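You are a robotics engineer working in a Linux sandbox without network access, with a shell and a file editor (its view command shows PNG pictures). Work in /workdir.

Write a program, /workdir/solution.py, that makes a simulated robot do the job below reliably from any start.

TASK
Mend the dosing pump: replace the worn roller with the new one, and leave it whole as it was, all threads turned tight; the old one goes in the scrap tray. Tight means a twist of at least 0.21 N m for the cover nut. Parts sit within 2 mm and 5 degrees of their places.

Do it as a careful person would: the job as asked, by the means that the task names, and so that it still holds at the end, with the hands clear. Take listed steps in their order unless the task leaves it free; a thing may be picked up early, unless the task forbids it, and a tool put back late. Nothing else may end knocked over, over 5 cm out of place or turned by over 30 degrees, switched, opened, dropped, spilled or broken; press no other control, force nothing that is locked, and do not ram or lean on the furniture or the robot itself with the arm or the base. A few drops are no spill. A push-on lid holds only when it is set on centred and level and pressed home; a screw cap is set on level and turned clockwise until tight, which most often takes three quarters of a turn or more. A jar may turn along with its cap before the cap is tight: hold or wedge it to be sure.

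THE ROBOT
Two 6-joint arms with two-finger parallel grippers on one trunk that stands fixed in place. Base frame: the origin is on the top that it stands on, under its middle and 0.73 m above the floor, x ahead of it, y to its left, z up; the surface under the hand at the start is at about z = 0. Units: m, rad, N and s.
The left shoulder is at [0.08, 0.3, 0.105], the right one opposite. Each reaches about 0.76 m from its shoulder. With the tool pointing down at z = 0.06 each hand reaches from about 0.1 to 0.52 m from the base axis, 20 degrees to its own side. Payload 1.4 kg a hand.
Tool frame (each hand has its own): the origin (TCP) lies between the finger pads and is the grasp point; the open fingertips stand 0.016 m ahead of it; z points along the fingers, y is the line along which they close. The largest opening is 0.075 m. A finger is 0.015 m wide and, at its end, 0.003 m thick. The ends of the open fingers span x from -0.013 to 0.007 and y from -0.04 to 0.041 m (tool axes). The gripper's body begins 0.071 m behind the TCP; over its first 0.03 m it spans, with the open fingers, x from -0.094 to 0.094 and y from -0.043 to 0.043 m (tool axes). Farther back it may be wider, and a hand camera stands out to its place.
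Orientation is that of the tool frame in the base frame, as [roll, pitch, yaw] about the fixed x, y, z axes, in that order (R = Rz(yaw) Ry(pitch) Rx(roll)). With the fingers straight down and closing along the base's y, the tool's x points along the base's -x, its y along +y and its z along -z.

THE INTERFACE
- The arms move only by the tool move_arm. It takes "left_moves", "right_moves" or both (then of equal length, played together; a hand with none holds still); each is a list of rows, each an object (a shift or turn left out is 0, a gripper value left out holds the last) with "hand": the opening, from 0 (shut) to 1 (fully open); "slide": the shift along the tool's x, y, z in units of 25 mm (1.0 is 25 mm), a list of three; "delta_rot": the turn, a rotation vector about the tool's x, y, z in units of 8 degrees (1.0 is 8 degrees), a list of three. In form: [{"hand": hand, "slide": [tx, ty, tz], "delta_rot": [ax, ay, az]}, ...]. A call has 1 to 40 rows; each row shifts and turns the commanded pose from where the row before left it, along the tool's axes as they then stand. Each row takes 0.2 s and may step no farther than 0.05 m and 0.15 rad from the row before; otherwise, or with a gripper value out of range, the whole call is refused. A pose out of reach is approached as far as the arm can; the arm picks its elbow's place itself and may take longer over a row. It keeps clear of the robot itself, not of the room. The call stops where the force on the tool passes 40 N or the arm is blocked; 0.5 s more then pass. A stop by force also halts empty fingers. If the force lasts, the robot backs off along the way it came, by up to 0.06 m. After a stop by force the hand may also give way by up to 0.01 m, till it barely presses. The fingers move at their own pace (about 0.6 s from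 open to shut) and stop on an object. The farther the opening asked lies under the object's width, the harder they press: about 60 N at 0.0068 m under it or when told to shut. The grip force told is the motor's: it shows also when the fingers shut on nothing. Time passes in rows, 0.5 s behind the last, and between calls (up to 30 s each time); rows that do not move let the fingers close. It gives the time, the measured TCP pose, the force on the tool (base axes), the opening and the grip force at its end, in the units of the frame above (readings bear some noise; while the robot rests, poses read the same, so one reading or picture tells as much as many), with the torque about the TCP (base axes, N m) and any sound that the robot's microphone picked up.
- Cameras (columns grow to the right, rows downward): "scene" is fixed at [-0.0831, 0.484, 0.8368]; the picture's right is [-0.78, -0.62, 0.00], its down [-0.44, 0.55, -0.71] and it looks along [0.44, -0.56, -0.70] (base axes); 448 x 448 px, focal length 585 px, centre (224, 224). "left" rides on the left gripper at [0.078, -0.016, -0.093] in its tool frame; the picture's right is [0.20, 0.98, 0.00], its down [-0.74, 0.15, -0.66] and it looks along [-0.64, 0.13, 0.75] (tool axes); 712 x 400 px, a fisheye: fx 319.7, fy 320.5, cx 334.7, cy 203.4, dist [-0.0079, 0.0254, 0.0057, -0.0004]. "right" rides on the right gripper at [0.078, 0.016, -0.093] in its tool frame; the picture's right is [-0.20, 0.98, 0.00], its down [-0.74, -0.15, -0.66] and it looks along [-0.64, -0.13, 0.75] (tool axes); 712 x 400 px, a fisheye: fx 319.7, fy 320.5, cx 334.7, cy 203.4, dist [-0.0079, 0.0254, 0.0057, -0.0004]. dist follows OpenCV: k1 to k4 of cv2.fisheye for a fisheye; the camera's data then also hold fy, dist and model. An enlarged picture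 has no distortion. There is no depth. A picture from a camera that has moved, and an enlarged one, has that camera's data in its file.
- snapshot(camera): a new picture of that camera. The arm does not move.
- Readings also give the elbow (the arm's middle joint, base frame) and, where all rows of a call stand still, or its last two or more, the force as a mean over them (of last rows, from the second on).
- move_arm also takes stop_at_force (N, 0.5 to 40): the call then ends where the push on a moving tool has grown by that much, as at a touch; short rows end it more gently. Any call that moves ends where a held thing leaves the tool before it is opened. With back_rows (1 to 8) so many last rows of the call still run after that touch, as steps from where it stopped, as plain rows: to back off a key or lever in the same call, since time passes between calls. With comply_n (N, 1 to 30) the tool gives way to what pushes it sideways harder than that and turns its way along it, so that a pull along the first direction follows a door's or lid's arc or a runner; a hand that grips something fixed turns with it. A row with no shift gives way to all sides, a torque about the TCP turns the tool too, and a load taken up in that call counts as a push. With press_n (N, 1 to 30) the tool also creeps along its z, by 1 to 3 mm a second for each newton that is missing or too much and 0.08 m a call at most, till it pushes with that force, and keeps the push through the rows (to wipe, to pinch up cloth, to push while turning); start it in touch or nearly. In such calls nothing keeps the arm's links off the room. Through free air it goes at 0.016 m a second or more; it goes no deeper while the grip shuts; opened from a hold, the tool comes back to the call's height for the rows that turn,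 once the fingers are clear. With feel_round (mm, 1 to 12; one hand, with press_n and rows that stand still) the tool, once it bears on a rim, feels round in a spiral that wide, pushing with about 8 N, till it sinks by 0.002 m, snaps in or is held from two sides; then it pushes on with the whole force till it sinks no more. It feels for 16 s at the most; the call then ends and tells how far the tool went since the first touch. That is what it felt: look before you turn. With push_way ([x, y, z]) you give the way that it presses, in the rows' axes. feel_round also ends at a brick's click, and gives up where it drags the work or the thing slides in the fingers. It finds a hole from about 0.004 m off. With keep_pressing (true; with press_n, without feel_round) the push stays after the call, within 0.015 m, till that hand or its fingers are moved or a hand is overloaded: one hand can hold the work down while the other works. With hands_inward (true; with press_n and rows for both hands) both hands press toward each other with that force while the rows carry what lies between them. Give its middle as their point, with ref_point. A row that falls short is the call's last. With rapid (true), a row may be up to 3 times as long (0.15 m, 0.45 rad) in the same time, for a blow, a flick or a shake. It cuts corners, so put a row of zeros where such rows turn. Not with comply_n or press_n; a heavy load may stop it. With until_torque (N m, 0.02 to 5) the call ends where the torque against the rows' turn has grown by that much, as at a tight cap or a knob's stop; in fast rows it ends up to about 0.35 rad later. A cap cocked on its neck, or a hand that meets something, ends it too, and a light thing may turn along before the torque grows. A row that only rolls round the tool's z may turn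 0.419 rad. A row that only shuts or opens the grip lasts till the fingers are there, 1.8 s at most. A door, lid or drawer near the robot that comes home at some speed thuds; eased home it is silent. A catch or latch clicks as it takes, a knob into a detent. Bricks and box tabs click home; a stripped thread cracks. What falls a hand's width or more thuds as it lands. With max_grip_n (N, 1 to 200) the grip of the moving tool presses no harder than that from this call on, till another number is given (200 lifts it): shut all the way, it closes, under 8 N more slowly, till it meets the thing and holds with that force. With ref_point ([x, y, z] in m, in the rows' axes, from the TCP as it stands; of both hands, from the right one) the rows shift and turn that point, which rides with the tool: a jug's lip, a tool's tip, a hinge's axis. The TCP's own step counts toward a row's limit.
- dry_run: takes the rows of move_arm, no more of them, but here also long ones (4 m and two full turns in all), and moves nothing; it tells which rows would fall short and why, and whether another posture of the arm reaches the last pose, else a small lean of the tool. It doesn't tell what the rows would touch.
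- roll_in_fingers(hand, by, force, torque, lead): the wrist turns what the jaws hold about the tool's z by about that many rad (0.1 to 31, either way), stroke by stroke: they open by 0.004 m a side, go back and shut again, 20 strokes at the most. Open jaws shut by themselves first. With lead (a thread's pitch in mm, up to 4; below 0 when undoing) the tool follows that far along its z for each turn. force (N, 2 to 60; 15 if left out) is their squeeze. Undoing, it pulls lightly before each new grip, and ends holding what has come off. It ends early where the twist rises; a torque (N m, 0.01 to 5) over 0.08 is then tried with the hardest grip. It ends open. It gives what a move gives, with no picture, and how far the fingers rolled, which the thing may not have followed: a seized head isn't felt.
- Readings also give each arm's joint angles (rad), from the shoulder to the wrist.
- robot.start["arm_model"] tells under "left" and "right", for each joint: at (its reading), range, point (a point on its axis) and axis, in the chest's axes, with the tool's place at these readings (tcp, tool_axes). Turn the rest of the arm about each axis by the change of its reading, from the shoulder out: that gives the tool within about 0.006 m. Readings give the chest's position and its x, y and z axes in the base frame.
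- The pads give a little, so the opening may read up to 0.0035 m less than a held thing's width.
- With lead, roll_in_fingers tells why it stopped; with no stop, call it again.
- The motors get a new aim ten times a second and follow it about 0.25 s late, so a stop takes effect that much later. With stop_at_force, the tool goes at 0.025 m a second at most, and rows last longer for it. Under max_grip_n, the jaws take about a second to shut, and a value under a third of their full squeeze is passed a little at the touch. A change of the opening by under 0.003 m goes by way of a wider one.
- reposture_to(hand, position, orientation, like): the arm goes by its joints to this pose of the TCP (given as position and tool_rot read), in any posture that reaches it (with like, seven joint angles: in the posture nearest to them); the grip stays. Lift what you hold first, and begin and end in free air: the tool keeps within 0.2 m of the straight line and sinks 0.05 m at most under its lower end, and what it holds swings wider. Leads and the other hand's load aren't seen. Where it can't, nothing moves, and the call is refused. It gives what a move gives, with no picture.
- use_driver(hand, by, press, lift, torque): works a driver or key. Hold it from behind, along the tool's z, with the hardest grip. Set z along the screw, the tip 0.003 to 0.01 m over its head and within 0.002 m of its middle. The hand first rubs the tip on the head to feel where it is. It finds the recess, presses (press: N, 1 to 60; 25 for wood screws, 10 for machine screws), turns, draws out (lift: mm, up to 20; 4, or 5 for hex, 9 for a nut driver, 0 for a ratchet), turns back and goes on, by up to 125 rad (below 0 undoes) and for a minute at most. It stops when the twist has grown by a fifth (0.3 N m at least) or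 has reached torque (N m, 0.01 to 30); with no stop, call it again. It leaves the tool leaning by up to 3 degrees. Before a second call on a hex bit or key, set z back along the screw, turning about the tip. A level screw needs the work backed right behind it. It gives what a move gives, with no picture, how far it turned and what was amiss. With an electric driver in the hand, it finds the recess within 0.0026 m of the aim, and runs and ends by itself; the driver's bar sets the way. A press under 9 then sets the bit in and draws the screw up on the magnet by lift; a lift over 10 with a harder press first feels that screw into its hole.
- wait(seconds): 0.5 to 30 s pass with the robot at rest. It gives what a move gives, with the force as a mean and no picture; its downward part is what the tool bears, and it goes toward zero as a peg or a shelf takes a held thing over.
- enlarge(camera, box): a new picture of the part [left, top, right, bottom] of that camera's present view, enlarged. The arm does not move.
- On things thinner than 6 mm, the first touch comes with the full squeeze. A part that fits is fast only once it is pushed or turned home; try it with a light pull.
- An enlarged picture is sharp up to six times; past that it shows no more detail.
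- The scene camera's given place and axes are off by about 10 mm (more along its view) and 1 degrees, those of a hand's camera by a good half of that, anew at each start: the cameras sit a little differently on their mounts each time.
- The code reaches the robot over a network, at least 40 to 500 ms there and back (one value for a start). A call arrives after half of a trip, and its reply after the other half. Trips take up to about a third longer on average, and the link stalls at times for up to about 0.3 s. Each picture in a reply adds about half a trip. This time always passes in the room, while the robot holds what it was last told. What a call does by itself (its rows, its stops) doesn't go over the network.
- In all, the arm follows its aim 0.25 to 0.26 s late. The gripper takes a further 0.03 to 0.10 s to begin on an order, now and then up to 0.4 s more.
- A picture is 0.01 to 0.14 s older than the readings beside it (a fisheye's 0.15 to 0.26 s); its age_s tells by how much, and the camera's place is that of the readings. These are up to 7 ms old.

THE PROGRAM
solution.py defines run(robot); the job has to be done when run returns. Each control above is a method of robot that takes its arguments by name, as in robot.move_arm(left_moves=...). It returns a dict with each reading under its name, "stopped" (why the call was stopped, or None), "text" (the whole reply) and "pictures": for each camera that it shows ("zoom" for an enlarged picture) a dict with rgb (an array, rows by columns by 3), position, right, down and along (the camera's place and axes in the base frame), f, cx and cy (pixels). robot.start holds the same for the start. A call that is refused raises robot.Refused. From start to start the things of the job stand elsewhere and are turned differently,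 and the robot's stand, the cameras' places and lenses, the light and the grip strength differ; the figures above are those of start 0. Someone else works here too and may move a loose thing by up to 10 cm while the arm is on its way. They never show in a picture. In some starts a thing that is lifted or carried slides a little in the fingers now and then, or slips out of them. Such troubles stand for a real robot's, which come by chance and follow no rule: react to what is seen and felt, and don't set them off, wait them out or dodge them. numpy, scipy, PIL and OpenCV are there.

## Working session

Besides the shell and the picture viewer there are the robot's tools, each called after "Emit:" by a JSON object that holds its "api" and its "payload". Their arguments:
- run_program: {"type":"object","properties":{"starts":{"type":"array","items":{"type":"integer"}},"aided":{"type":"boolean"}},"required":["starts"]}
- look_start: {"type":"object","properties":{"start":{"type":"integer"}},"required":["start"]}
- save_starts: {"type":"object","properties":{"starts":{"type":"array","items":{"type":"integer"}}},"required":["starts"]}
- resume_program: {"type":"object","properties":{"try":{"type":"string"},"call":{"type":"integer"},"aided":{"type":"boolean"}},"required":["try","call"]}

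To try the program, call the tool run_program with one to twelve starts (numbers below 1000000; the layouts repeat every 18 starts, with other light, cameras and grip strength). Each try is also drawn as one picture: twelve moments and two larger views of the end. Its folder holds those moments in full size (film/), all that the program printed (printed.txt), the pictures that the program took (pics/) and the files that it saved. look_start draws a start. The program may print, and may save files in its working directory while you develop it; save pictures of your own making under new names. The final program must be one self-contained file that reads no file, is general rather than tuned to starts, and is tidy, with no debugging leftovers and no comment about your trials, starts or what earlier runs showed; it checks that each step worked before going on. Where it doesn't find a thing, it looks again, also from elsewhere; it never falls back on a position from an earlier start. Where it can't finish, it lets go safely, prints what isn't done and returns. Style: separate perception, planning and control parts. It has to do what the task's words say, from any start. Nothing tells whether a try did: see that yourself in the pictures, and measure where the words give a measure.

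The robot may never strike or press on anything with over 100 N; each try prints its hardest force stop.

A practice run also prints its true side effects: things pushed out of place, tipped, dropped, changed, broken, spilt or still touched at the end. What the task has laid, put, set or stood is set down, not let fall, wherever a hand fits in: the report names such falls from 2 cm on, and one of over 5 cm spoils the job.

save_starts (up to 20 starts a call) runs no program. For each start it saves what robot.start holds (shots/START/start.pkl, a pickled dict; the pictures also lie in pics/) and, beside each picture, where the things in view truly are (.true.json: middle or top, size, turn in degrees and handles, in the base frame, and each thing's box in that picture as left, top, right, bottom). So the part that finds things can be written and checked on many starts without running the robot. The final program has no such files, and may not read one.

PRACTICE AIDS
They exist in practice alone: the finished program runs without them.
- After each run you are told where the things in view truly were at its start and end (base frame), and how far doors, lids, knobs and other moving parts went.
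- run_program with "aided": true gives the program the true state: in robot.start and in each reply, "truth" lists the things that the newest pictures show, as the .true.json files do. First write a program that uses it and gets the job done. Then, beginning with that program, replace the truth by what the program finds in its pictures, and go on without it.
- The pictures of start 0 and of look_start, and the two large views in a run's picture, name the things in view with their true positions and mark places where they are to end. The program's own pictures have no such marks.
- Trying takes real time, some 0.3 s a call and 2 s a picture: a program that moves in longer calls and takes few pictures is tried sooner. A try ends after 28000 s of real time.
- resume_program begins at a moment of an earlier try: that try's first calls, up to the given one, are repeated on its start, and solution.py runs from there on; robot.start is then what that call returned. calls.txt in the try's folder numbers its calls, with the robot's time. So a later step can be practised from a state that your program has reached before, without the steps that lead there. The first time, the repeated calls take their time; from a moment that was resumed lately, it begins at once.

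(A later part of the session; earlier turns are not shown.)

```bash
cd /workdir/dev; cat src/50_detect.py; cat build.py devtools.py trace.py full.py inj_*.py
```

```text
def bare_table(view, bodies):
    """The cells of the table that the view shows, and those that look bare: smooth, grey and lit like most."""
    shown = view.shows(TABLE.reshape(-1, 3), bodies).reshape(TABLE.shape[:2])
    pixels = view.project(TABLE)
    gaps = ndimage.map_coordinates(view.edge_gaps().min(0), [pixels[..., 1], pixels[..., 0]], order=0)
    colour = np.log(view.sample(pixels) + 6)
    grey = shown & (gaps > 2) & (np.ptp(colour, axis=2) < 0.3) & (colour.max(2) < np.log(250))
    near = grey & (view.depth(TABLE) < 0.45)
    if not near.any():
        return shown, near
    change = colour - np.median(colour[near], axis=0)
    return shown, grey & (np.ptp(change, axis=2) < 0.11) & (np.abs(change.mean(2) + 0.25) < 0.58)


def standout(view, kind, feet):
    """How clearly the kind's coloured ring shows, if the thing stands at each of these places."""
    middle = feet + Z * kind.patch[0]
    inner, outer = (np.sort([view.tone(middle + spoke, kind.tint) for spoke in circle(share * kind.patch[1], 12)], axis=0)
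                    for share in (0.72, 1.45))
    # Much else is white, so a white ring has to show its dark bore as well.
    return inner[2] - (np.maximum(outer[4], view.tone(middle, WHITE)) if kind.tint == WHITE else outer[4])


def patches(view, kind, floor, bodies=()):
    """The places on this floor at which the kind's colours show; the clearest first."""
    feet = TABLE + Z * floor
    response = ndimage.uniform_filter(standout(view, kind, feet), round(kind.patch[1] / GRID_STEP / 4))
    peaks = (response == ndimage.maximum_filter(response, round(2 * kind.patch[1] / GRID_STEP))) & (response > kind.contrast)
    found = feet[peaks][np.argsort(-response[peaks])]
    return found[view.shows(found + Z * kind.patch[0], bodies)]


def sum_under(values, mask):
    return cv2.filter2D(values, -1, 1.0 * mask, borderType=cv2.BORDER_CONSTANT)


def red_tray(view, bodies):
    """The pose at which the tray's floor and rim best match what is red in the view, or None."""
    layers = []
    for height in (0.002, TRAY_RIM - 0.002):
        points = TABLE + Z * height
        shown = view.shows(points.reshape(-1, 3), bodies).reshape(TABLE.shape[:2])
        red = ndimage.binary_closing(shown & (view.tone(points, RED) > TRAY.contrast), np.ones((3, 3)), iterations=4)
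        layers.append((2.0 * red - 1) * shown)
    evidence, cells = np.min(layers, axis=0), np.stack(np.mgrid[-44:45, -44:45], -1) * GRID_STEP
    best, pose = 0.48, None
    for yaw in np.radians(np.arange(0, 180, 4)):
        beyond = (np.abs(cells @ rot(Z * yaw)[:2, :2]) - TRAY_HALF).max(2)
        inside, round_it = beyond < 0, (beyond > 0.005) & (beyond < 0.02)
        match = (sum_under(evidence, inside) - sum_under(np.maximum(evidence, 0), round_it)) / inside.sum()
        if match.max() > best:
            best, pose = match.max(), level(TABLE.reshape(-1, 3)[match.argmax()], yaw)
    return pose


def best_fit(fits, least=0.55):
    """The best of the fits, if it is good enough."""
    return max((fit for fit in fits if fit and fit.score >= least), key=lambda fit: fit.score, default=None)


def levelled(pose):
    return level(pose[:3, 3], yaw_of(pose))


class Eyes:
    """Turns the hand camera's pictures into beliefs about the bench and the arm."""

    def __init__(self, arm, bench):
        self.arm, self.bench, self.calibration = arm, bench, arm.calibration

    def look(self, point=None, radius=0.1):
        view = self.arm.picture(point, radius)
        self.place_load(view)
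        return view

    def tool_in(self, view):
        return view.pose @ inv(self.calibration.mount)

    def place_load(self, view):
        if self.bench.load:
            self.bench.load.pose = self.tool_in(view) @ self.bench.hold

    def see_fingers(self):
        """Learns how the camera sits on the hand."""
        calibration = self.calibration
        view = self.look(apply(self.arm.tool, [0, 0, -0.005]), 0.055)
        view.riders, fingers = [], Body(finger_solids(self.arm.gap), self.arm.tool)
        matrix = np.kron(np.eye(2), fingers.pose[:3, :3]) @ carry_over(calibration.mount[:3, 3], np.zeros(3))
        spread = matrix @ calibration.spread[calibration.MOUNT, calibration.MOUNT] @ matrix.T
        fit = best_fit([align(view, fingers, spread, solid=False)], 0.7)
        if fit:
            calibration.learn_fingers(view, fit)
        return bool(fit)

    def find_pump(self, view):
        """Looks for the closed pump under a red nut. The housing tells it from a drawing."""
        bench = self.bench
        head = HEAD + [Body(round_solids(kind), frame(Z * kind.seat)) for kind in (DISC, COVER, NUT)]
        for top in patches(view, NUT, NUT.seat)[:10] + Z * NUT.height:
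            ray, foot = unit(top - view.eye), top * [1, 1, 0]
            depth, shift = np.r_[0.02 * ray, 0, 0, 0], carry_over(top, foot)
            spreads = [shift @ (spread_of(0.004, (tilt, tilt, 0)) + np.outer(depth, depth)) @ shift.T for tilt in (2.5, 3.3, 4, 5)]
            rough = best_fit([align(view, Body(head, frame(foot)), spread) for spread in spreads], 0.5)
            if rough is None:
                continue
            shift = carry_over(apply(rough.pose, 0.08 * Z), rough.pose[:3, 3])
            spread = shift @ spread_of(0.002, (1.5, 1.5, 6)) @ shift.T
            fit = best_fit(align(view, Body(HOUSING + head, rough.pose @ level((0, 0, 0), yaw)), spread)
                           for yaw in np.radians(np.arange(-75, 91, 15)))
            if fit and fit.count > 150:
                bench.pump = level(fit.pose[:3, 3] * [1, 1, 0], yaw_of(fit.pose))
                for thing in (bench.disc, bench.cover, bench.nut):
                    bench.seat(thing)
                self.calibration.learn_fixed(view, fit, bench.pump)
                return True
        return False

    def see_pump(self, view, without=None):
        """Corrects the arm's calibration, and the view's pose, by the pump."""
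        bench = self.bench
        spread = self.calibration.view_spread(view.joints, bench.pump[:3, 3])
        covering = bench.loose_bodies() + ([without.body] if without else [])
        fit = best_fit([align(view, bench.pump_body(without), spread, covering)], 0.5)
        if fit is None or fit.count < 60:
            return False
        self.calibration.learn_fixed(view, fit, bench.pump)
        self.place_load(view)
        return True

    def see_rotor(self, view):
        """Finds how the rotor stands, by the ends of its pins in the disc."""
        bench = self.bench
        rotor = PINS + [Body(DISC.solids, frame(Z * DISC.seat))]
        spread = spread_of(0.0005, (0.2, 0.2, 6))
        fit = best_fit(align(view, Body(rotor, bench.pump @ level((0, 0, 0), yaw)), spread, [Body(HEAD, bench.pump)])
                       for yaw in np.radians(np.arange(0, 120, 15)))
        if fit:
            bench.rotor = yaw_of(inv(bench.pump) @ fit.pose)
            bench.seat(bench.disc, yaw=bench.rotor)
        return bool(fit)

    def see_rollers(self, view):
        """Tells the brown, worn roller from the two sound ones."""
        bench = self.bench
        places = [rot(Z * bench.rotor)[:2, :2] @ at for at in PIN_PLACES]
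        tones = []
        for at in places:
            top = apply(bench.pump, Ring(0.006, 0, at).rim(0.006, ROLLER.seat + ROLLER.height)[0])
            top = top[view.shows(top, [Body(HEAD, bench.pump), Body(PINS, bench.pump @ level((0, 0, 0), bench.rotor))])]
            if len(top) < 4:
                return False
            tones.append(np.median(view.tone(top, BROWN)))
        *sound, worn = np.argsort(tones)
        if tones[worn] - tones[sound[-1]] < WORN_ROLLER.contrast:
            return False
        bench.sound_rollers = [Body(ROLLER.solids, frame((*places[k], ROLLER.seat))) for k in sound]
        bench.seat(bench.worn, places[worn], bench.rotor)
        bench.roller.seat = bench.worn.seat
        return True

    def fit_thing(self, view, thing, pose, shift, turn, lift=0.0005):
        tilt = 100 * shift + 0.25
        spread = self.calibration.view_spread(view.joints, pose[:3, 3]) + spread_of((shift, shift, lift), (tilt, tilt, turn))
        fit = align(view, Body(thing.kind.solids, pose), spread, self.bench.bodies(thing))
        return fit if fit and fit.count >= 20 else None

    def see_ground(self, view):
        shown, bare = bare_table(view, self.bench.bodies())
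        self.bench.ground.shown += shown
        self.bench.ground.looked_bare += bare

    def fit_loose(self, view, thing, pose, shift, turn, plain=1.0):
        """Fits a thing on the table near a pose. Its colours have to bear out a score below `plain`."""
        fit = self.fit_thing(view, thing, pose, shift, turn * bool(thing.kind.period))
        if fit and (fit.score > plain or standout(view, thing.kind, fit.pose[None, :3, 3])[0] > thing.kind.contrast):
            return fit
        return None

    def find(self, view, thing):
        """Looks in this view for a thing that stands free on the bare table."""
        kind, bodies = thing.kind, self.bench.bodies(thing)
        if kind is TRAY:
            thing.pose = red_tray(view, bodies)
            return thing.pose is not None
        shown, bare = bare_table(view, bodies)
        surround = np.vstack([circle(kind.radius + gap, 24) for gap in (0.006, 0.012, 0.02)])
        feet, candidates = [], patches(view, kind, 0.0, bodies)
        for foot in candidates:
            around = foot + surround
            around = around[on_table(shown, around) & ~Body(kind.solids, frame(foot)).hides(around, view.eye)]
            if (on_table(bare, around).sum() > 0.4 * len(around) + 3
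                    and (np.linalg.norm(candidates - foot, axis=1) < 0.03).sum() < 3
                    and Body(bodies).distance(foot[None] + 0.002 * Z)[0] > kind.radius - 0.004
                    and all(np.linalg.norm(foot - place) > 0.012 for place in thing.missed_at)):
                feet.append(foot)
        fit = best_fit(self.fit_loose(view, thing, level(foot, yaw), 0.3 * kind.patch[1], 7)
                       for foot in feet[:4] for yaw in kind.yaws)
        if fit:
            thing.pose, thing.seated = levelled(fit.pose), False
        return bool(fit)

    def find_on_post(self, view, thing):
        """Looks in this view for a part that has dropped back over its post."""
        kind = thing.kind
        if thing.seat is None or np.linalg.norm((thing.last_place - thing.seat[:3, 3])[:2]) > 0.03:
            return False
        fit = best_fit((self.fit_thing(view, thing, raised(thing.seat, height - kind.seat) @ level((0, 0, 0), yaw),
                                       0.0005, 7 * bool(kind.period), 0.004)
                        for height in (kind.seat, *kind.ledges[1:]) for yaw in kind.yaws), 0.65)
        if fit:
            thing.pose, thing.seated = level(np.r_[thing.seat[:2, 3], fit.pose[2, 3]], yaw_of(fit.pose)), True
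        return bool(fit)

    def see_again(self, thing):
        """Measures a thing from close by, unless it is hidden; forgets it if it has gone."""
        bench = self.bench
        if thing.seated:
            return self.see_seated(thing)
        view = self.look(apply(thing.pose, Z * thing.kind.patch[0]), 0.045 + thing.kind.patch[1])
        if len(outline(view, thing.body, bench.bodies(thing))[0]) < 35:
            return True
        fit = best_fit(self.fit_loose(view, thing, thing.pose, shift, 4, 0.7) for shift in (0.002, 0.005))
        if fit:
            thing.pose = levelled(fit.pose)
        else:
            thing.missed_at.append(thing.pose[:3, 3])
            thing.forget()
        return bool(fit)

    def see_seated(self, thing):
        """Measures how high a part sits on its post; forgets it if it is not there."""
        view = self.look(apply(self.bench.pump, 0.075 * Z), 0.075)
        self.see_pump(view, thing)
        fit = best_fit([self.fit_thing(view, thing, thing.pose, 0.0005, 1.5 * bool(thing.kind.period), 0.003)], 0.45)
        if fit:
            thing.pose = raised(thing.pose, max(fit.pose[2, 3], thing.kind.seat) - thing.pose[2, 3])
        else:
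            thing.forget()
        return bool(fit)

    def see_load(self, view):
        """Measures how the fingers hold their load: they centre it, but it can slide and swing between them."""
        bench, tool = self.bench, self.tool_in(view)
        load = bench.load
        shift = carry_over(apply(tool, PAD), load.pose[:3, 3])
        spread = shift @ spread_of((0.003, 0.0004, 0.003), (0.8, 4, 0.8), tool[:3, :3]) @ shift.T
        spread += spread_of(0, (0, 0, 4 * bool(load.kind.period)), load.pose[:3, :3])
        fit = best_fit([align(view, load.body, spread, bench.bodies(load))], 0.45)
        if fit:
            load.pose, bench.hold = fit.pose, inv(tool) @ fit.pose
        return bool(fit)
import sys,glob
parts=sorted(glob.glob('/workdir/dev/src/*.py'))
extra=sys.argv[1:]
src=''.join(open(p).read() for p in parts)
for e in extra: src+='\n'+open(e).read()
open('/workdir/solution.py','w').write(src)
compile(src,'s','exec')


# ---------------------------------------------------------------- development only
import pickle, sys, os
np.set_printoptions(precision=4, suppress=True, linewidth=200)
def load_calls(path):
    out = []
    with open(path, 'rb') as f:
        while True:
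            try: name, kw, r = pickle.load(f)
            except EOFError: return out
            out.append((name, kw, r))
def decoded(r):
    r = dict(r)
    r['pictures'] = {c: {**p, 'rgb': cv2.imdecode(p['rgb'], cv2.IMREAD_UNCHANGED)} for c, p in r.get('pictures', {}).items()}
    return r
class Recorder:
    """records calls; with replay=(run dir, n) the first n calls come from that run's record"""
    def __init__(s, robot, replay=None):
        s.robot, s.Refused, s.calls = robot, robot.Refused if robot else RuntimeError, []
        s.old = load_calls('/workdir/runs/%s/calls.pkl' % replay[0])[:replay[1] + 1] if replay else []
        s.start = decoded(s.old[0][2]) if s.old else robot.start
        s.file = open('calls.pkl', 'wb'); s.keep('start', {}, s.start); s.last = s.start
    def keep(s, name, kw, r):
        r = dict(r)
        r['pictures'] = {c: {**p, 'rgb': cv2.imencode('.png', np.asarray(p['rgb']))[1]} for c, p in r.get('pictures', {}).items()}
        pickle.dump((name, kw, r), s.file); s.file.flush()
    def __getattr__(s, name):
        def call(**kw):
            n = len(s.calls) + 1
            if n < len(s.old):
                assert s.old[n][0] == name, ('replay differs', n, s.old[n][0], name)
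                r = decoded(s.old[n][2])
            elif s.robot is None: raise SystemExit('end of record')
            else: r = getattr(s.robot, name)(**kw)
            s.keep(name, kw, r); s.calls.append(name); s.last = r; return r
        return call
LOG = None
def log(*a):
    global LOG
    if LOG is None: LOG = open('log.txt', 'w')
    print(*a, file=LOG, flush=True)
def mm(v): return (np.asarray(v) * 1e3).round(1)
def dg(v): return np.degrees(v).round(1)
COUNT = [0]
def overlay(view, bodies, tag, others=(), solid=True):
    im = np.ascontiguousarray(view.rgb).copy()
    for b, col in zip(bodies, [(0, 255, 0), (255, 0, 255), (0, 255, 255), (255, 255, 0)] * 3):
        for p in outline(view, b, others, solid)[1]: cv2.circle(im, (int(p[0] * 16), int(p[1] * 16)), 16, col, -1, cv2.LINE_AA, 4)
    COUNT[0] += 1; os.makedirs('ov', exist_ok=True)
    cv2.imwrite(f'ov/{COUNT[0]:03d}_{tag}.jpg', im[..., ::-1], [cv2.IMWRITE_JPEG_QUALITY, 88])
def truth(r, name): return [t for t in r.get('truth', []) if t['name'] == name]
def tr(r, name): return [(mm(t['centre']), t.get('yaw'), t.get('tilt')) for t in truth(r, name)]
import functools, time
DEPTH = [0]
JOB = [None]
def true_of(kind):
    """newest true pose of a kind (base frame), from whatever replies have shown it"""
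    return TRUE.get(kind.name)
TRUE = {}
def note_truth(r):
    for t in r.get('truth', []):
        n = {'pump cover': 'cover', 'roller': 'new roller'}.get(t['name'], t['name'])
        if n == 'new roller' and t.get('tilt', 0) == 0 and abs(t['centre'][2] - .061) < .0005 and 'pump' in TRUE and t['centre'][0] > TRUE['pump'][0]: continue
        if 'centre' in t: TRUE[n] = t
        if n == 'cover nut' and 'pump' not in TRUE: TRUE['pump'] = np.array(t['centre']) * [1, 1, 0]
def in_pump(pose, kind):
    b = JOB[0].bench
    return apply(inv(b.pump) @ pose, Z * kind.height / 2)
def versus(thing, pose=None):
    pose = thing.pose if pose is None else pose
    t = true_of(thing.kind)
    if pose is None: return 'unknown' + (' true %s tilt %s' % (mm(t['centre'] - TRUE['pump']), t.get('tilt')) if t and 'pump' in TRUE else '')
    s = 'at %s yaw %s tilt %s' % (mm(in_pump(pose, thing.kind)), dg(yaw_of(inv(JOB[0].bench.pump) @ pose)), dg(tilt_of(pose)))
    if t and 'pump' in TRUE: s += ' | err %s true yaw %s tilt %s' % (mm(in_pump(pose, thing.kind) - (t['centre'] - TRUE['pump'])), t.get('yaw'), t.get('tilt'))
    return s
def say(*a):
    r = JOB[0].arm.robot
    log('%4d' % len(r.calls), ' ' * DEPTH[0] + ' '.join(str(x) for x in a))
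def traced(cls, name, after=None, enter=False):
    f = getattr(cls, name)
    @functools.wraps(f)
    def g(self, *a, **k):
        tag = name + ''.join(' ' + x.kind.name for x in a if isinstance(x, Thing))
        if enter: say('>', tag); DEPTH[0] += 1
        try: r = f(self, *a, **k)
        except Setback as e:
            if enter: say('!', e)
            raise
        finally:
            if enter: DEPTH[0] -= 1
        if after: say(tag, after(self, r, *a, **k))
        return r
    setattr(cls, name, g)
LASTFIT = [None, None]
def install(job):
    JOB[0] = job; b = job.bench; arm = job.arm; g = globals()
    read0 = Arm.read
    def read(self, reply):
        read0(self, reply); note_truth(reply); self.force = reply['right_wrist_force']
        x = [l for l in reply['text'].split('\n') if not l.startswith(('left_', 'right_', 't:', 'chest', 'right joints', 'truth'))]
        if x or self.stopped: say('   reply:', self.stopped, x)
    Arm.read = read; note_truth(arm.robot.start)
    pic0 = Arm.picture
    def picture(self, *a, **k):
        v = pic0(self, *a, **k); note_truth(self.robot.last); LASTFIT[0] = v; LASTFIT[1] = []; v.call = len(self.robot.calls); return v
    Arm.picture = picture
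    align0 = g['align']
    def align(view, body, spread, others=(), solid=True):
        f = align0(view, body, spread, others, solid); LASTFIT[1].append((f, body, others)); return f
    g['align'] = align
    def fitinfo(tag, draw=True):
        F = [x for x in LASTFIT[1] if x[0]]; v = LASTFIT[0]; LASTFIT[1] = []
        if not F: COUNT[0] = v.call - 1; draw and overlay(v, [], tag); return 'no fit'
        f, body, others = max(F, key=lambda x: x[0].score); d = difference(f.pose, body.pose)
        if draw: COUNT[0] = v.call - 1; overlay(v, [body.moved(f.pose)], tag, others)
        return 'score %.2f n %d moved %s %s' % (f.score, f.count, mm(d[:3]), dg(d[3:]))
    def state(): return 'F %s T %s gap %s' % (arm.force, arm.torque, mm(arm.gap))
    for n in ('reach_for', 'lift', 'set_down', 'thread_on', 'fit', 'unscrew', 'search', 'go_over', 'release', 'screw', 'rise'):
        if hasattr(Hand, n): traced(Hand, n, enter=True)
    traced(Eyes, 'see_fingers', lambda s, r: '%s %s' % (r, fitinfo('fingers', False)))
    traced(Eyes, 'find_pump', lambda s, r, v: '%s %s' % (r, fitinfo('findpump')))
    traced(Eyes, 'see_pump', lambda s, r, *a: '%s %s' % (r, fitinfo('pump', not r)))
    traced(Eyes, 'see_rotor', lambda s, r, *a: '%s %s %s' % (r and dg(b.rotor), fitinfo('rotor'), versus(b.disc)))
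    traced(Eyes, 'see_rollers', lambda s, r, *a: '%s %s %s' % (r, fitinfo('rollers'), r and versus(b.worn)))
    traced(Eyes, 'find', lambda s, r, v, t: '%s %s' % (fitinfo('find', r), versus(t)))
    traced(Eyes, 'see_again', lambda s, r, t: '%s tone %s %s %s' % (r, r and not t.seated and standout(LASTFIT[0], t.kind, t.pose[None, :3, 3])[0].round(2), '' if t.seated else fitinfo('again'), versus(t)))
    traced(Eyes, 'see_seated', lambda s, r, t: '%s %s' % (r and mm(t.lift), fitinfo('seated')))
    traced(Eyes, 'find_on_post', lambda s, r, v, t: '%s %s %s' % (r, fitinfo('post', r), versus(t)))
    traced(Arm, 'steady_torque', lambda s, r: r)
    traced(Eyes, 'see_load', lambda s, r, *a: '%s %s %s' % (r, fitinfo('load'), versus(b.load)))
    traced(Hand, 'press', lambda s, r, pose, depth: 'z %s depth %s -> %s off %s %s %s' % (mm(pose[2, 3]), mm(depth), mm(r), mm((s.load_pose - pose)[:2, 3]), state(), versus(b.load, s.load_pose)))
    traced(Hand, 'settle', lambda s, r, pose, point=PAD, within=0: 'miss %s %s head %s' % (mm(apply(arm.tool, point) - apply(pose, point)), dg(difference(arm.tool, pose)[3:]), dg(yaw_of(pose))))
    traced(Hand, 'shut', lambda s, r, t, *a: '%s pitch %s' % (state(), dg(np.pi - tilt_of(arm.tool))))
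    traced(Hand, 'swing', lambda s, r, pitch, hs, bias=0, *a, **k: 'bias %s miss %s head %s %s %s' % (mm(bias), mm(apply(arm.tool, PAD) - apply(grasp_pose(NUT, b.nut.pose[:3, 3], hs[-1], pitch), PAD)), dg(yaw_of(arm.tool)), dg(wrap(yaw_of(arm.tool) - hs[-1])), state()))
REPLAY = None
def run(robot):
    robot = Recorder(robot, REPLAY); job = Repair(robot); install(job)
    attempt = Repair.attempt; n = [0]
    def logged(self, step):
        say('STEP', n[0], round(time.process_time())); n[0] += 1
        return attempt(self, step)
    Repair.attempt = logged
    import builtins
    globals()['print'] = lambda *a, **k: builtins.print(*a, **k) if k else (say('PRINT', *a), builtins.print(len(robot.calls), *a))
    job.carry_out()
_rng=np.random.default_rng()
_line=Hand.line_up; _dir={}
def line_up(self,pose,within):
    k=self.bench.load.kind.name
    d=_dir.setdefault(k,rot(Z*_rng.uniform(0,6.3))@X*.0023)
    ml=Hand.measure_load
    def m(s,near_pump=False):
        r=ml(s,near_pump); s.bench.hold=s.bench.hold.copy(); s.bench.hold[:3,3]+=s.arm.tool[:3,:3].T@d; return r
    Hand.measure_load=m
    try: _line(self,pose,within)
    finally: Hand.measure_load=ml
Hand.line_up=line_up
_rng=np.random.default_rng()
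_travel=Hand.travel; _done=[0]
def travel(self,path):
    b=self.bench
    if b.load is b.cover and _done[0]<1 and apart(self.arm.tool,self.arm.calibration.tool(path[-1]))>.05 and apart(self.arm.tool,b.pump)<.03:
        _done[0]+=1
        want=_rng.uniform(.015,.115)
        d=np.array([apart(self.arm.calibration.tool(q)@b.hold,b.pump) for q in path]); k=int(np.argmin(np.abs(d-want)))
        self.arm.move(path[:k+1]); say('DROP at',mm(self.load_pose[:3,3]))
        self.arm.set_opening(.04); self.arm.set_opening(0.0)
        self.arm.picture(); print('drop',mm(self.load_pose[:3,3]),versus(b.cover,self.load_pose))
        if STOP_AFTER_DROP: raise SystemExit
        return self.check()
    return _travel(self,path)
Hand.travel=travel
STOP_AFTER_DROP=False
_att=Repair.attempt
def attempt(self,step):
    if _done[0] and self.bench.rotor is not None or _done[0] and getattr(step,'__name__','')=='take_off_disc': return False
    return _att(self,step)
Repair.attempt=attempt
Repair.TRIES=2
```

```bash
cd /workdir/dev; cat src/60_plan.py src/70_arm.py
```

```text
# ======================================================================================
# Planning
# ======================================================================================

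POST_CLEARANCE = 0.007


class Setback(Exception):
    """A step did not go as planned. The beliefs are up to date, so it can be tried again."""


def hand_axes(heading, pitch):
    """The fingers point down and, by the pitch, along the heading; the camera is behind them."""
    return rot(Z * heading) @ rot(-Y * pitch) @ np.diag([-1.0, 1, -1])


def grasp_pose(kind, foot, heading, pitch):
    """The tool's pose for gripping a thing that stands at `foot`."""
    axes = hand_axes(heading, pitch)
    tips = (np.array([(FINGER_NEAR, 0, FINGER_TIP), (FINGER_FAR, 0, FINGER_TIP)]) - PAD) @ axes[2]
    return frame(foot + Z * (kind.grip - tips.min()) - axes @ PAD, axes)


def placing_pose(hold, foot, heading):
    """The tool's pose that makes its load stand upright at `foot`."""
    up = hold[:3, 2]
    side = unit(Y - up * up[1])
    axes = rot(Z * heading) @ np.array([np.cross(side, up), side, up])
    return frame(foot - axes @ hold[:3, 3], axes)


def surface_points(kind):
    return np.vstack([solid.rim(solid.radius, height)[0] for solid in round_solids(kind)
                      for height in np.linspace(solid.bottom, solid.top, 4)])


class Planner:
    """Chooses poses and routes that the arm reaches and that keep the hand and its load off the things."""

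    MARGIN = 0.012
    ELBOW_ROOM, HAND_ROOM = 0.058, 0.1  # beside and behind the shoulder, where the camera does not look

    def __init__(self, arm, bench):
        self.arm, self.bench, self.calibration = arm, bench, arm.calibration

    @property
    def shoulder(self):
        return apply(self.calibration.base, self.arm.chain.points[0]) * [1, 1, 0]

    def azimuth(self, point):
        away = point - self.shoulder
        return np.arctan2(away[1], away[0])

    def joints(self, tool):
        seed, azimuth = self.arm.chain.home.copy(), self.azimuth(tool[:3, 3])
        seed[[0, 5]] = azimuth, wrap(azimuth - yaw_of(tool))
        q = self.calibration.joints_for(tool, seed, 0.02)
        if q is None:
            return None
        shoulder, _, elbow, *_ = self.arm.chain.links(q)[0]
        return q if max(self.arm.chain.outward(elbow), shoulder[0] - elbow[0]) < self.ELBOW_ROOM else None

    def cloud(self, opening):
        """Points on the hand and its load, in the tool's frame."""
        load = self.bench.load
        return np.vstack([hand_points(opening)] + ([apply(self.bench.hold, surface_points(load.kind))] if load else []))

    @staticmethod
    def room(tools, cloud, bodies):
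        """For each pose of the tool, the least distance from the cloud to the bodies."""
        points = np.array([apply(tool, cloud) for tool in tools])
        low, distance = points[..., 2] < 0.16, np.ones(points.shape[:2])
        if bodies:
            distance[low] = Body(bodies).distance(points[low])
        return distance.min(1)

    def climb(self, tool, height, cloud):
        """Joint angles that lift the cloud's lowest point to a height, leaning the hand outward only where need be."""
        across, lowest = rot(Z * self.azimuth(tool[:3, 3])) @ -Y, apply(tool, cloud)[:, 2].min()
        leaning = [frame(tool[:3, 3], rot(across * lean) @ tool[:3, :3]) for lean in np.radians(np.arange(0, 31, 5))]
        stops = []
        for floor in np.arange(height, lowest + 0.002, -0.02)[::-1]:
            while (q := self.joints(raised(leaning[0], floor - apply(leaning[0], cloud)[:, 2].min()))) is None:
                leaning.pop(0)
                if not leaning:
                    return None
            stops.append(q)
        return stops

    def between(self, stops):
        """Joint angles, one for each row, from stop to stop."""
        path = []
        for here, there in zip(stops, stops[1:]):
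            length = np.linalg.norm(self.arm.chain.tool(there)[:3, 3] - self.arm.chain.tool(here)[:3, 3])
            count = int(max(length / 0.025, np.abs(there - here).max() / 0.11)) + 1
            path += [*np.linspace(here, there, count + 1)[1:]]
        return path

    def route(self, goal, opening):
        """The lowest way to the goal that keeps clear of the things, or None."""
        start, end = self.arm.tool, self.joints(goal)
        if end is None:
            return None
        cloud, bodies = self.cloud(max(opening, self.arm.gap)), self.bench.bodies(self.bench.load)
        ends = self.room([start, goal], cloud, bodies)
        for height in [0.0] * bool(apart(start, goal) < 0.03) + [0.07, 0.105, 0.14, 0.165]:
            up, down = self.climb(start, height, cloud), self.climb(goal, height, cloud)
            if up is None or down is None:
                continue
            # The arm trails its command, so it waits at the corners.
            path = self.between([self.arm.q, *up, *up[-1:] * 2, *down[-1:] * 2, *down[::-1], end])
            tools = [self.calibration.tool(q) for q in path]
            gone = np.array([[apart(tool, pose) for pose in (start, goal)] for tool in tools])
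            need = np.minimum((np.minimum(ends, 0.005) - 0.003 + 0.3 * gone).min(1), self.MARGIN)
            if (self.room(tools, cloud, bodies) >= need).all():
                return path
        return None

    def choose(self, options, gaps, hover=0.0, target=None):
        """The cheapest of the (cost, pose) options, counting a tight fit as a cost, and the way to above it.

        The way ends `hover` above the pose, or higher if the fingers have little room there.
        """
        options = [(cost, pose) for cost, pose in options if self.joints(pose) is not None]
        if not options:
            raise Setback("the place is out of reach")
        cloud, bodies = np.vstack([hand_points(gap) for gap in gaps]), self.bench.bodies(target)
        rooms = np.array([self.room([raised(pose, hover * k) for k in (0, 0.4, 1)], cloud, bodies).min()
                          for _, pose in options])
        palms = np.array([apply(pose, cloud[cloud[:, 2] < -0.05]) for _, pose in options])
        outward = self.arm.chain.outward(apply(inv(self.calibration.base), palms)).max(1)
        costs = ([cost for cost, _ in options] + 1000 * np.maximum(0.008 - rooms, 0)
                 + 200 * np.maximum(0.02 - self.bench.ground.headroom(palms).min(1), 0)
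                 + 200 * np.maximum(outward - self.HAND_ROOM, 0))
        for k in np.argsort(costs):
            pose = options[k][1]
            if rooms[k] < 0.001 or apply(pose, cloud)[:, 2].min() < 0.001:
                continue
            stops = [raised(pose, hover + extra) for extra in np.arange(0, 0.04, 0.005)]
            path = self.route(stops[np.argmax(self.room(stops, cloud, bodies) > 0.007)], max(gaps))
            if path and self.arm.reaches(path + [self.joints(raised(pose, -0.005 * bool(hover)))]):
                return pose, path
        raise Setback("there is no clear way for the hand")

    def headings(self, point, anchor, step):
        """Headings for the hand at a point that lie a whole number of steps from the anchor, with their costs."""
        azimuth = self.azimuth(point)
        turns = wrap(anchor - azimuth + np.arange(0, 2 * np.pi - 1e-6, step or np.pi / 12))
        return [(4 * abs(turn), azimuth + turn) for turn in turns if abs(turn) < 2.0]

    def grasp(self, thing, pitches):
        """A pose for gripping a thing, and the way to above it."""
        kind, foot = thing.kind, thing.pose[:3, 3]
        top = max(kind.post if thing.seated else 0.0, foot[2] + kind.height)
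        hover = max(top + 0.008 - foot[2] - kind.grip, 0.0 if thing.seated else 0.03)
        # In line with a pin, the fingers stand between the disc's pins, or on either side of the shaft.
        options = [(cost + 2 * rank, grasp_pose(kind, foot, heading, np.radians(pitch)))
                   for rank, pitch in enumerate(pitches)
                   for cost, heading in self.headings(foot, yaw_of(thing.pose), kind.period / 2)]
        if thing.seated:
            options = [(cost, pose) for cost, pose in options
                       if self.joints(raised(pose, kind.post + POST_CLEARANCE - foot[2])) is not None]
        return self.choose(options, kind.gaps, hover, thing)

    def stroke(self):
        """The pitch and the headings, in the order that undoes it, for the longest stroke round the nut."""
        seat = self.bench.nut.seat[:3, 3]
        for half, pitch in product(np.radians([100, 80, 60, 40]), np.radians([0, 5, 10, 15])):
            headings = self.azimuth(seat) + np.linspace(-half, half, int(half / 0.06))
            poses = [grasp_pose(NUT, seat + 0.011 * Z, heading, pitch) for heading in headings]
            if all(self.joints(pose) is not None for pose in [*poses, raised(poses[0], 0.01), raised(poses[-1], 0.01)]):
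                return pitch, headings
        raise Setback("the nut is out of reach")

    def placing(self, places, hover):
        """A pose that stands the load at one of the (cost, pose) places, and the way to above it."""
        kind, hold = self.bench.load.kind, self.bench.hold
        turn, options = yaw_of(placing_pose(hold, np.zeros(3), 0.0) @ hold), []
        for cost, place in places:
            anchor = yaw_of(place) - turn
            options += [(cost + extra + 3 * (kind is COVER and abs(wrap(heading - anchor)) > 0.01),
                         placing_pose(hold, place[:3, 3], heading))
                        for extra, heading in self.headings(place[:3, 3], anchor, kind.period)]
        return self.choose(options, kind.gaps, hover, self.bench.load)

    def parking_places(self):
        """Clear places for the load on the table, handy for the arm and away from the other things."""
        kind, points = self.bench.load.kind, TABLE[::5, ::5].reshape(-1, 3)
        reach = np.linalg.norm(points - self.shoulder, axis=1)
        bodies = Body(self.bench.bodies(self.bench.load))
        gap = np.min([bodies.distance(points + Z * height) for height in (0.002, 0.015)], axis=0) - kind.radius
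        clear = on_table(self.bench.ground.clearance(), points) - kind.radius
        costs = (20 * np.linalg.norm(points - self.bench.pump[:3, 3], axis=1) + 150 * np.maximum(0.06 - gap, 0)
                 + 150 * np.maximum(0.04 - clear, 0) + 150 * np.maximum(np.abs(reach - 0.3) - 0.05, 0)
                 + 150 * np.maximum(self.arm.chain.outward(points) + 0.02, 0))
        costs[(gap < 0.015) | (clear < 0.008)] = np.inf
        places, turn = [], yaw_of(self.arm.tool @ self.bench.hold) - yaw_of(self.arm.tool)
        for k in np.argsort(costs):
            if len(places) == 5 or costs[k] == np.inf:
                break
            if all(np.linalg.norm(points[k] - other[:3, 3]) > 0.035 for _, other in places):
                places.append((costs[k], level(points[k], self.azimuth(points[k]) + turn)))
        return places

    def tray_places(self):
        """Places on the tray's floor, the middle first."""
        return [(0.8 * (abs(x) + abs(y)), self.bench.tray.pose @ frame((0.015 * x, 0.025 * y, TRAY_FLOOR)))
                for x in (-1, 0, 1) for y in (-1, 0, 1)]

    def pump_views(self):
        """Poses that show the pump from different sides."""
        middle = self.bench.pump[:3, 3]
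        for turn, pitch, back, height in ((0, 20, 0.1, 0.18), (-55, 20, 0.08, 0.17), (35, 18, 0.08, 0.17), (0, 15, 0.04, 0.16)):
            heading = self.azimuth(middle) + np.radians(turn)
            yield frame(middle + Z * height - back * rot(Z * heading) @ X, hand_axes(heading, np.radians(pitch)))

    def standby(self, azimuth):
        """A pose high over the table, near the shoulder."""
        return frame(self.shoulder + rot(Z * azimuth) @ (0.23, 0, 0.17), hand_axes(azimuth, 0.3))

    def resting(self):
        return self.choose([(azimuth, self.standby(azimuth)) for azimuth in (0.0, 0.2, 0.4)], [self.arm.gap])[1]

    def overlook(self, points, interest):
        """The way to a pose high over the table that shows the most of the points of interest from near by."""
        options, bodies = [], self.bench.bodies(self.bench.load)
        for reach, azimuth, spin in product((0.22, 0.28, 0.34), np.radians([-10, 15, 40, 65]), np.radians([-70, 0, 70])):
            pose = frame(self.shoulder + rot(Z * azimuth) @ (reach, 0, 0.185),
                         hand_axes(azimuth, np.radians(18)) @ rot(-Z * spin))
            camera = self.arm.camera_at(pose)
            nearness = np.minimum(0.25 / np.linalg.norm(points - camera.eye, axis=1), 1) ** 2
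            options.append((-100 * (interest * nearness)[camera.shows(points, bodies)].sum() / interest.sum(), pose))
        return self.choose(options, [max(self.arm.opening, self.arm.gap)], target=self.bench.load)[1]


# ======================================================================================
# Control
# ======================================================================================


class Arm:
    """Moves one arm by true poses of its tool, allowing for the joints' friction, and takes its pictures."""

    FRICTION_LAG = np.array([0.003, 0.009, 0.0085, 0.0065, 0.004, 0.0045])
    MOST_TRIM = np.repeat([0.025, 0.07], 3)
    FULL_OPENING = 0.075

    def __init__(self, robot, side):
        self.robot, self.side = robot, side
        self.chain = Chain(robot.start, side)
        self.lens = robot.start["pictures"][side]
        self.q, self.opening, self.calibration = self.chain.home, self.FULL_OPENING, None
        self.read(robot.start)
        self.calibration = Calibration(self.chain, inv(self.reading) @ camera_pose(self.lens))
        self.forget_command()

    def read(self, reply):
        side, before = self.side, self.q
        self.stopped = reply.get("stopped") or ("out of reach" if "out of reach" in reply["text"] else None)
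        self.reading = frame(reply[side + "_position"], Rotation.from_euler("xyz", reply[side + "_tool_rot"]).as_matrix())
        joints = np.array(reply[side + "_joint angles"])[Chain.USED]
        solved = self.chain.solve(self.reading, joints)
        self.q = joints if solved is None else (joints + solved) / 2
        self.gap, self.torque = reply[side + "_finger_gap"], np.array(reply[side + "_wrist_torque"])
        if self.calibration:
            self.calibration.moved(before, self.q)

    def forget_command(self):
        """After a stop, the command lies where the arm is."""
        self.command, self.way, self.trim = self.reading, np.zeros(6), np.zeros(6)

    @property
    def tool(self):
        return self.calibration.tool(self.q)

    def command_for(self, q):
        return nudged(self.chain.tool(np.clip(q, self.chain.low + 0.002, self.chain.high - 0.002)), self.trim)

    def rows(self, commands, longest=(0.045, 0.14)):
        """The rows that take the command through these poses."""
        rows, command = [], self.command
        for goal in commands:
            step = difference(goal, command)
            pieces = int(max(np.linalg.norm(step[:3]) / longest[0], np.linalg.norm(step[3:]) / longest[1])) + 1
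            for _ in range(pieces):
                axes = command[:3, :3].T
                rows.append({"hand": self.opening / self.FULL_OPENING,
                             "slide": (axes @ step[:3] / pieces / 0.025).tolist(),
                             "delta_rot": (axes @ step[3:] / pieces / np.radians(8)).tolist()})
                command = nudged(command, step / pieces)
        return rows

    def reaches(self, path):
        """Asks the robot whether the path keeps clear of its own body."""
        if any(q is None for q in path):
            return False
        rows = self.rows([self.command_for(q) for q in path[::-(len(path) // 30 + 1)][::-1]], (1.0, 1.0))
        return "short" not in self.robot.dry_run(**{self.side + "_moves": rows})["text"]

    def send(self, commands):
        """Commands these poses in turn; tells whether the arm got through them unstopped."""
        rows, self.command = self.rows(commands), commands[-1]
        for first in range(0, len(rows), 40):
            try:
                self.read(self.robot.move_arm(**{self.side + "_moves": rows[first:first + 40]}))
            except self.robot.Refused as refusal:
                self.stopped = str(refusal)
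            if self.stopped:
                self.forget_command()
                return False
        return True

    def move(self, path, free=True):
        """Goes along joint angles, leading each joint by its friction. In free air it learns what is left over."""
        commands, before = [], self.q
        for q in path:
            self.way = np.clip(self.way + (q - before) / 0.002, -1, 1)
            commands.append(self.command_for(q + self.way * self.FRICTION_LAG))
            before = q
        done = self.send(commands + commands[-1:])
        if done and free:
            miss = difference(self.chain.tool(path[-1]), self.chain.tool(self.q))
            self.trim = np.clip(self.trim + 0.4 * miss, -self.MOST_TRIM, self.MOST_TRIM)
        return done

    def follow(self, poses, stride=0.02, free=True):
        """Goes along straight lines through the poses; `stride` is the way for one row."""
        path, q, last = [], self.q, self.tool
        for pose in poses:
            step = difference(pose, last)
            count = int(max(np.linalg.norm(step[:3]) / stride, np.linalg.norm(step[3:]) / 0.135)) + 1
            for k in range(1, count + 1):
                q = self.calibration.joints_for(nudged(last, step * k / count), q, 0.005)
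                if q is None:
                    self.stopped = "out of reach"
                    return False
                path.append(q)
            last = pose
        return self.move(path, free)

    def settle(self, pose, point, within):
        """Works the tool onto a pose nearby, till the given point of it is there; gives what is left."""
        for tries_left in range(5, -1, -1):
            miss = np.linalg.norm((apply(pose, point) - apply(self.tool, point)) * [1, 1, 0.5])
            if miss < within or not tries_left or not self.follow([pose]):
                return miss

    def ease_off(self):
        """Takes the command back to where the arm is, so that it no longer pushes."""
        self.follow([self.tool], free=False)

    def set_opening(self, opening):
        self.opening = opening
        return self.send([self.command] * 2)

    def steady_torque(self):
        self.read(self.robot.wait(seconds=1.0))
        return self.torque

    def camera_at(self, tool):
        """The middle of the camera's view from a pose of the tool."""
        mount, half = self.calibration.mount, np.full(2, len(self.lens["rgb"]) / 2)
        return Camera(tool @ mount, self.lens["f"], half, 2 * half, [Body(finger_solids(self.gap), inv(mount))])

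    def picture(self, point=None, radius=0.1):
        """An enlarged picture round a point, or of the middle of the camera's view."""
        camera = self.camera_at(self.tool)
        rows, columns = np.shape(self.lens["rgb"])[:2]
        middle, half = np.array([self.lens["cx"], rows / 2]), rows / 2
        if point is not None:
            local = apply(inv(camera.pose), point)
            off_axis = np.arctan2(np.hypot(*local[:2]), local[2])
            middle = [self.lens["cx"], self.lens["cy"]] + self.lens["f"] * off_axis * unit(local[:2])
            half = np.clip(self.lens["f"] * np.arctan2(radius, np.linalg.norm(local)), 55, rows / 2)
        middle = np.clip(middle, half, np.array([columns, rows]) - half)
        box = [int(round(v)) for v in (*(middle - half), *(middle + half))]
        zoom = self.robot.enlarge(camera=self.side, box=box)["pictures"]["zoom"]
        return View(zoom, camera.pose, self.q, camera.riders)
```

```bash
cd /workdir/dev; python3 build.py devtools.py trace.py full.py && wc -l ../solution.py; ls ../runs | tail -5; nproc
```

```text
1978 ../solution.py
024_start42
024_start43
024_start46
024_start47
024_start48
2
```

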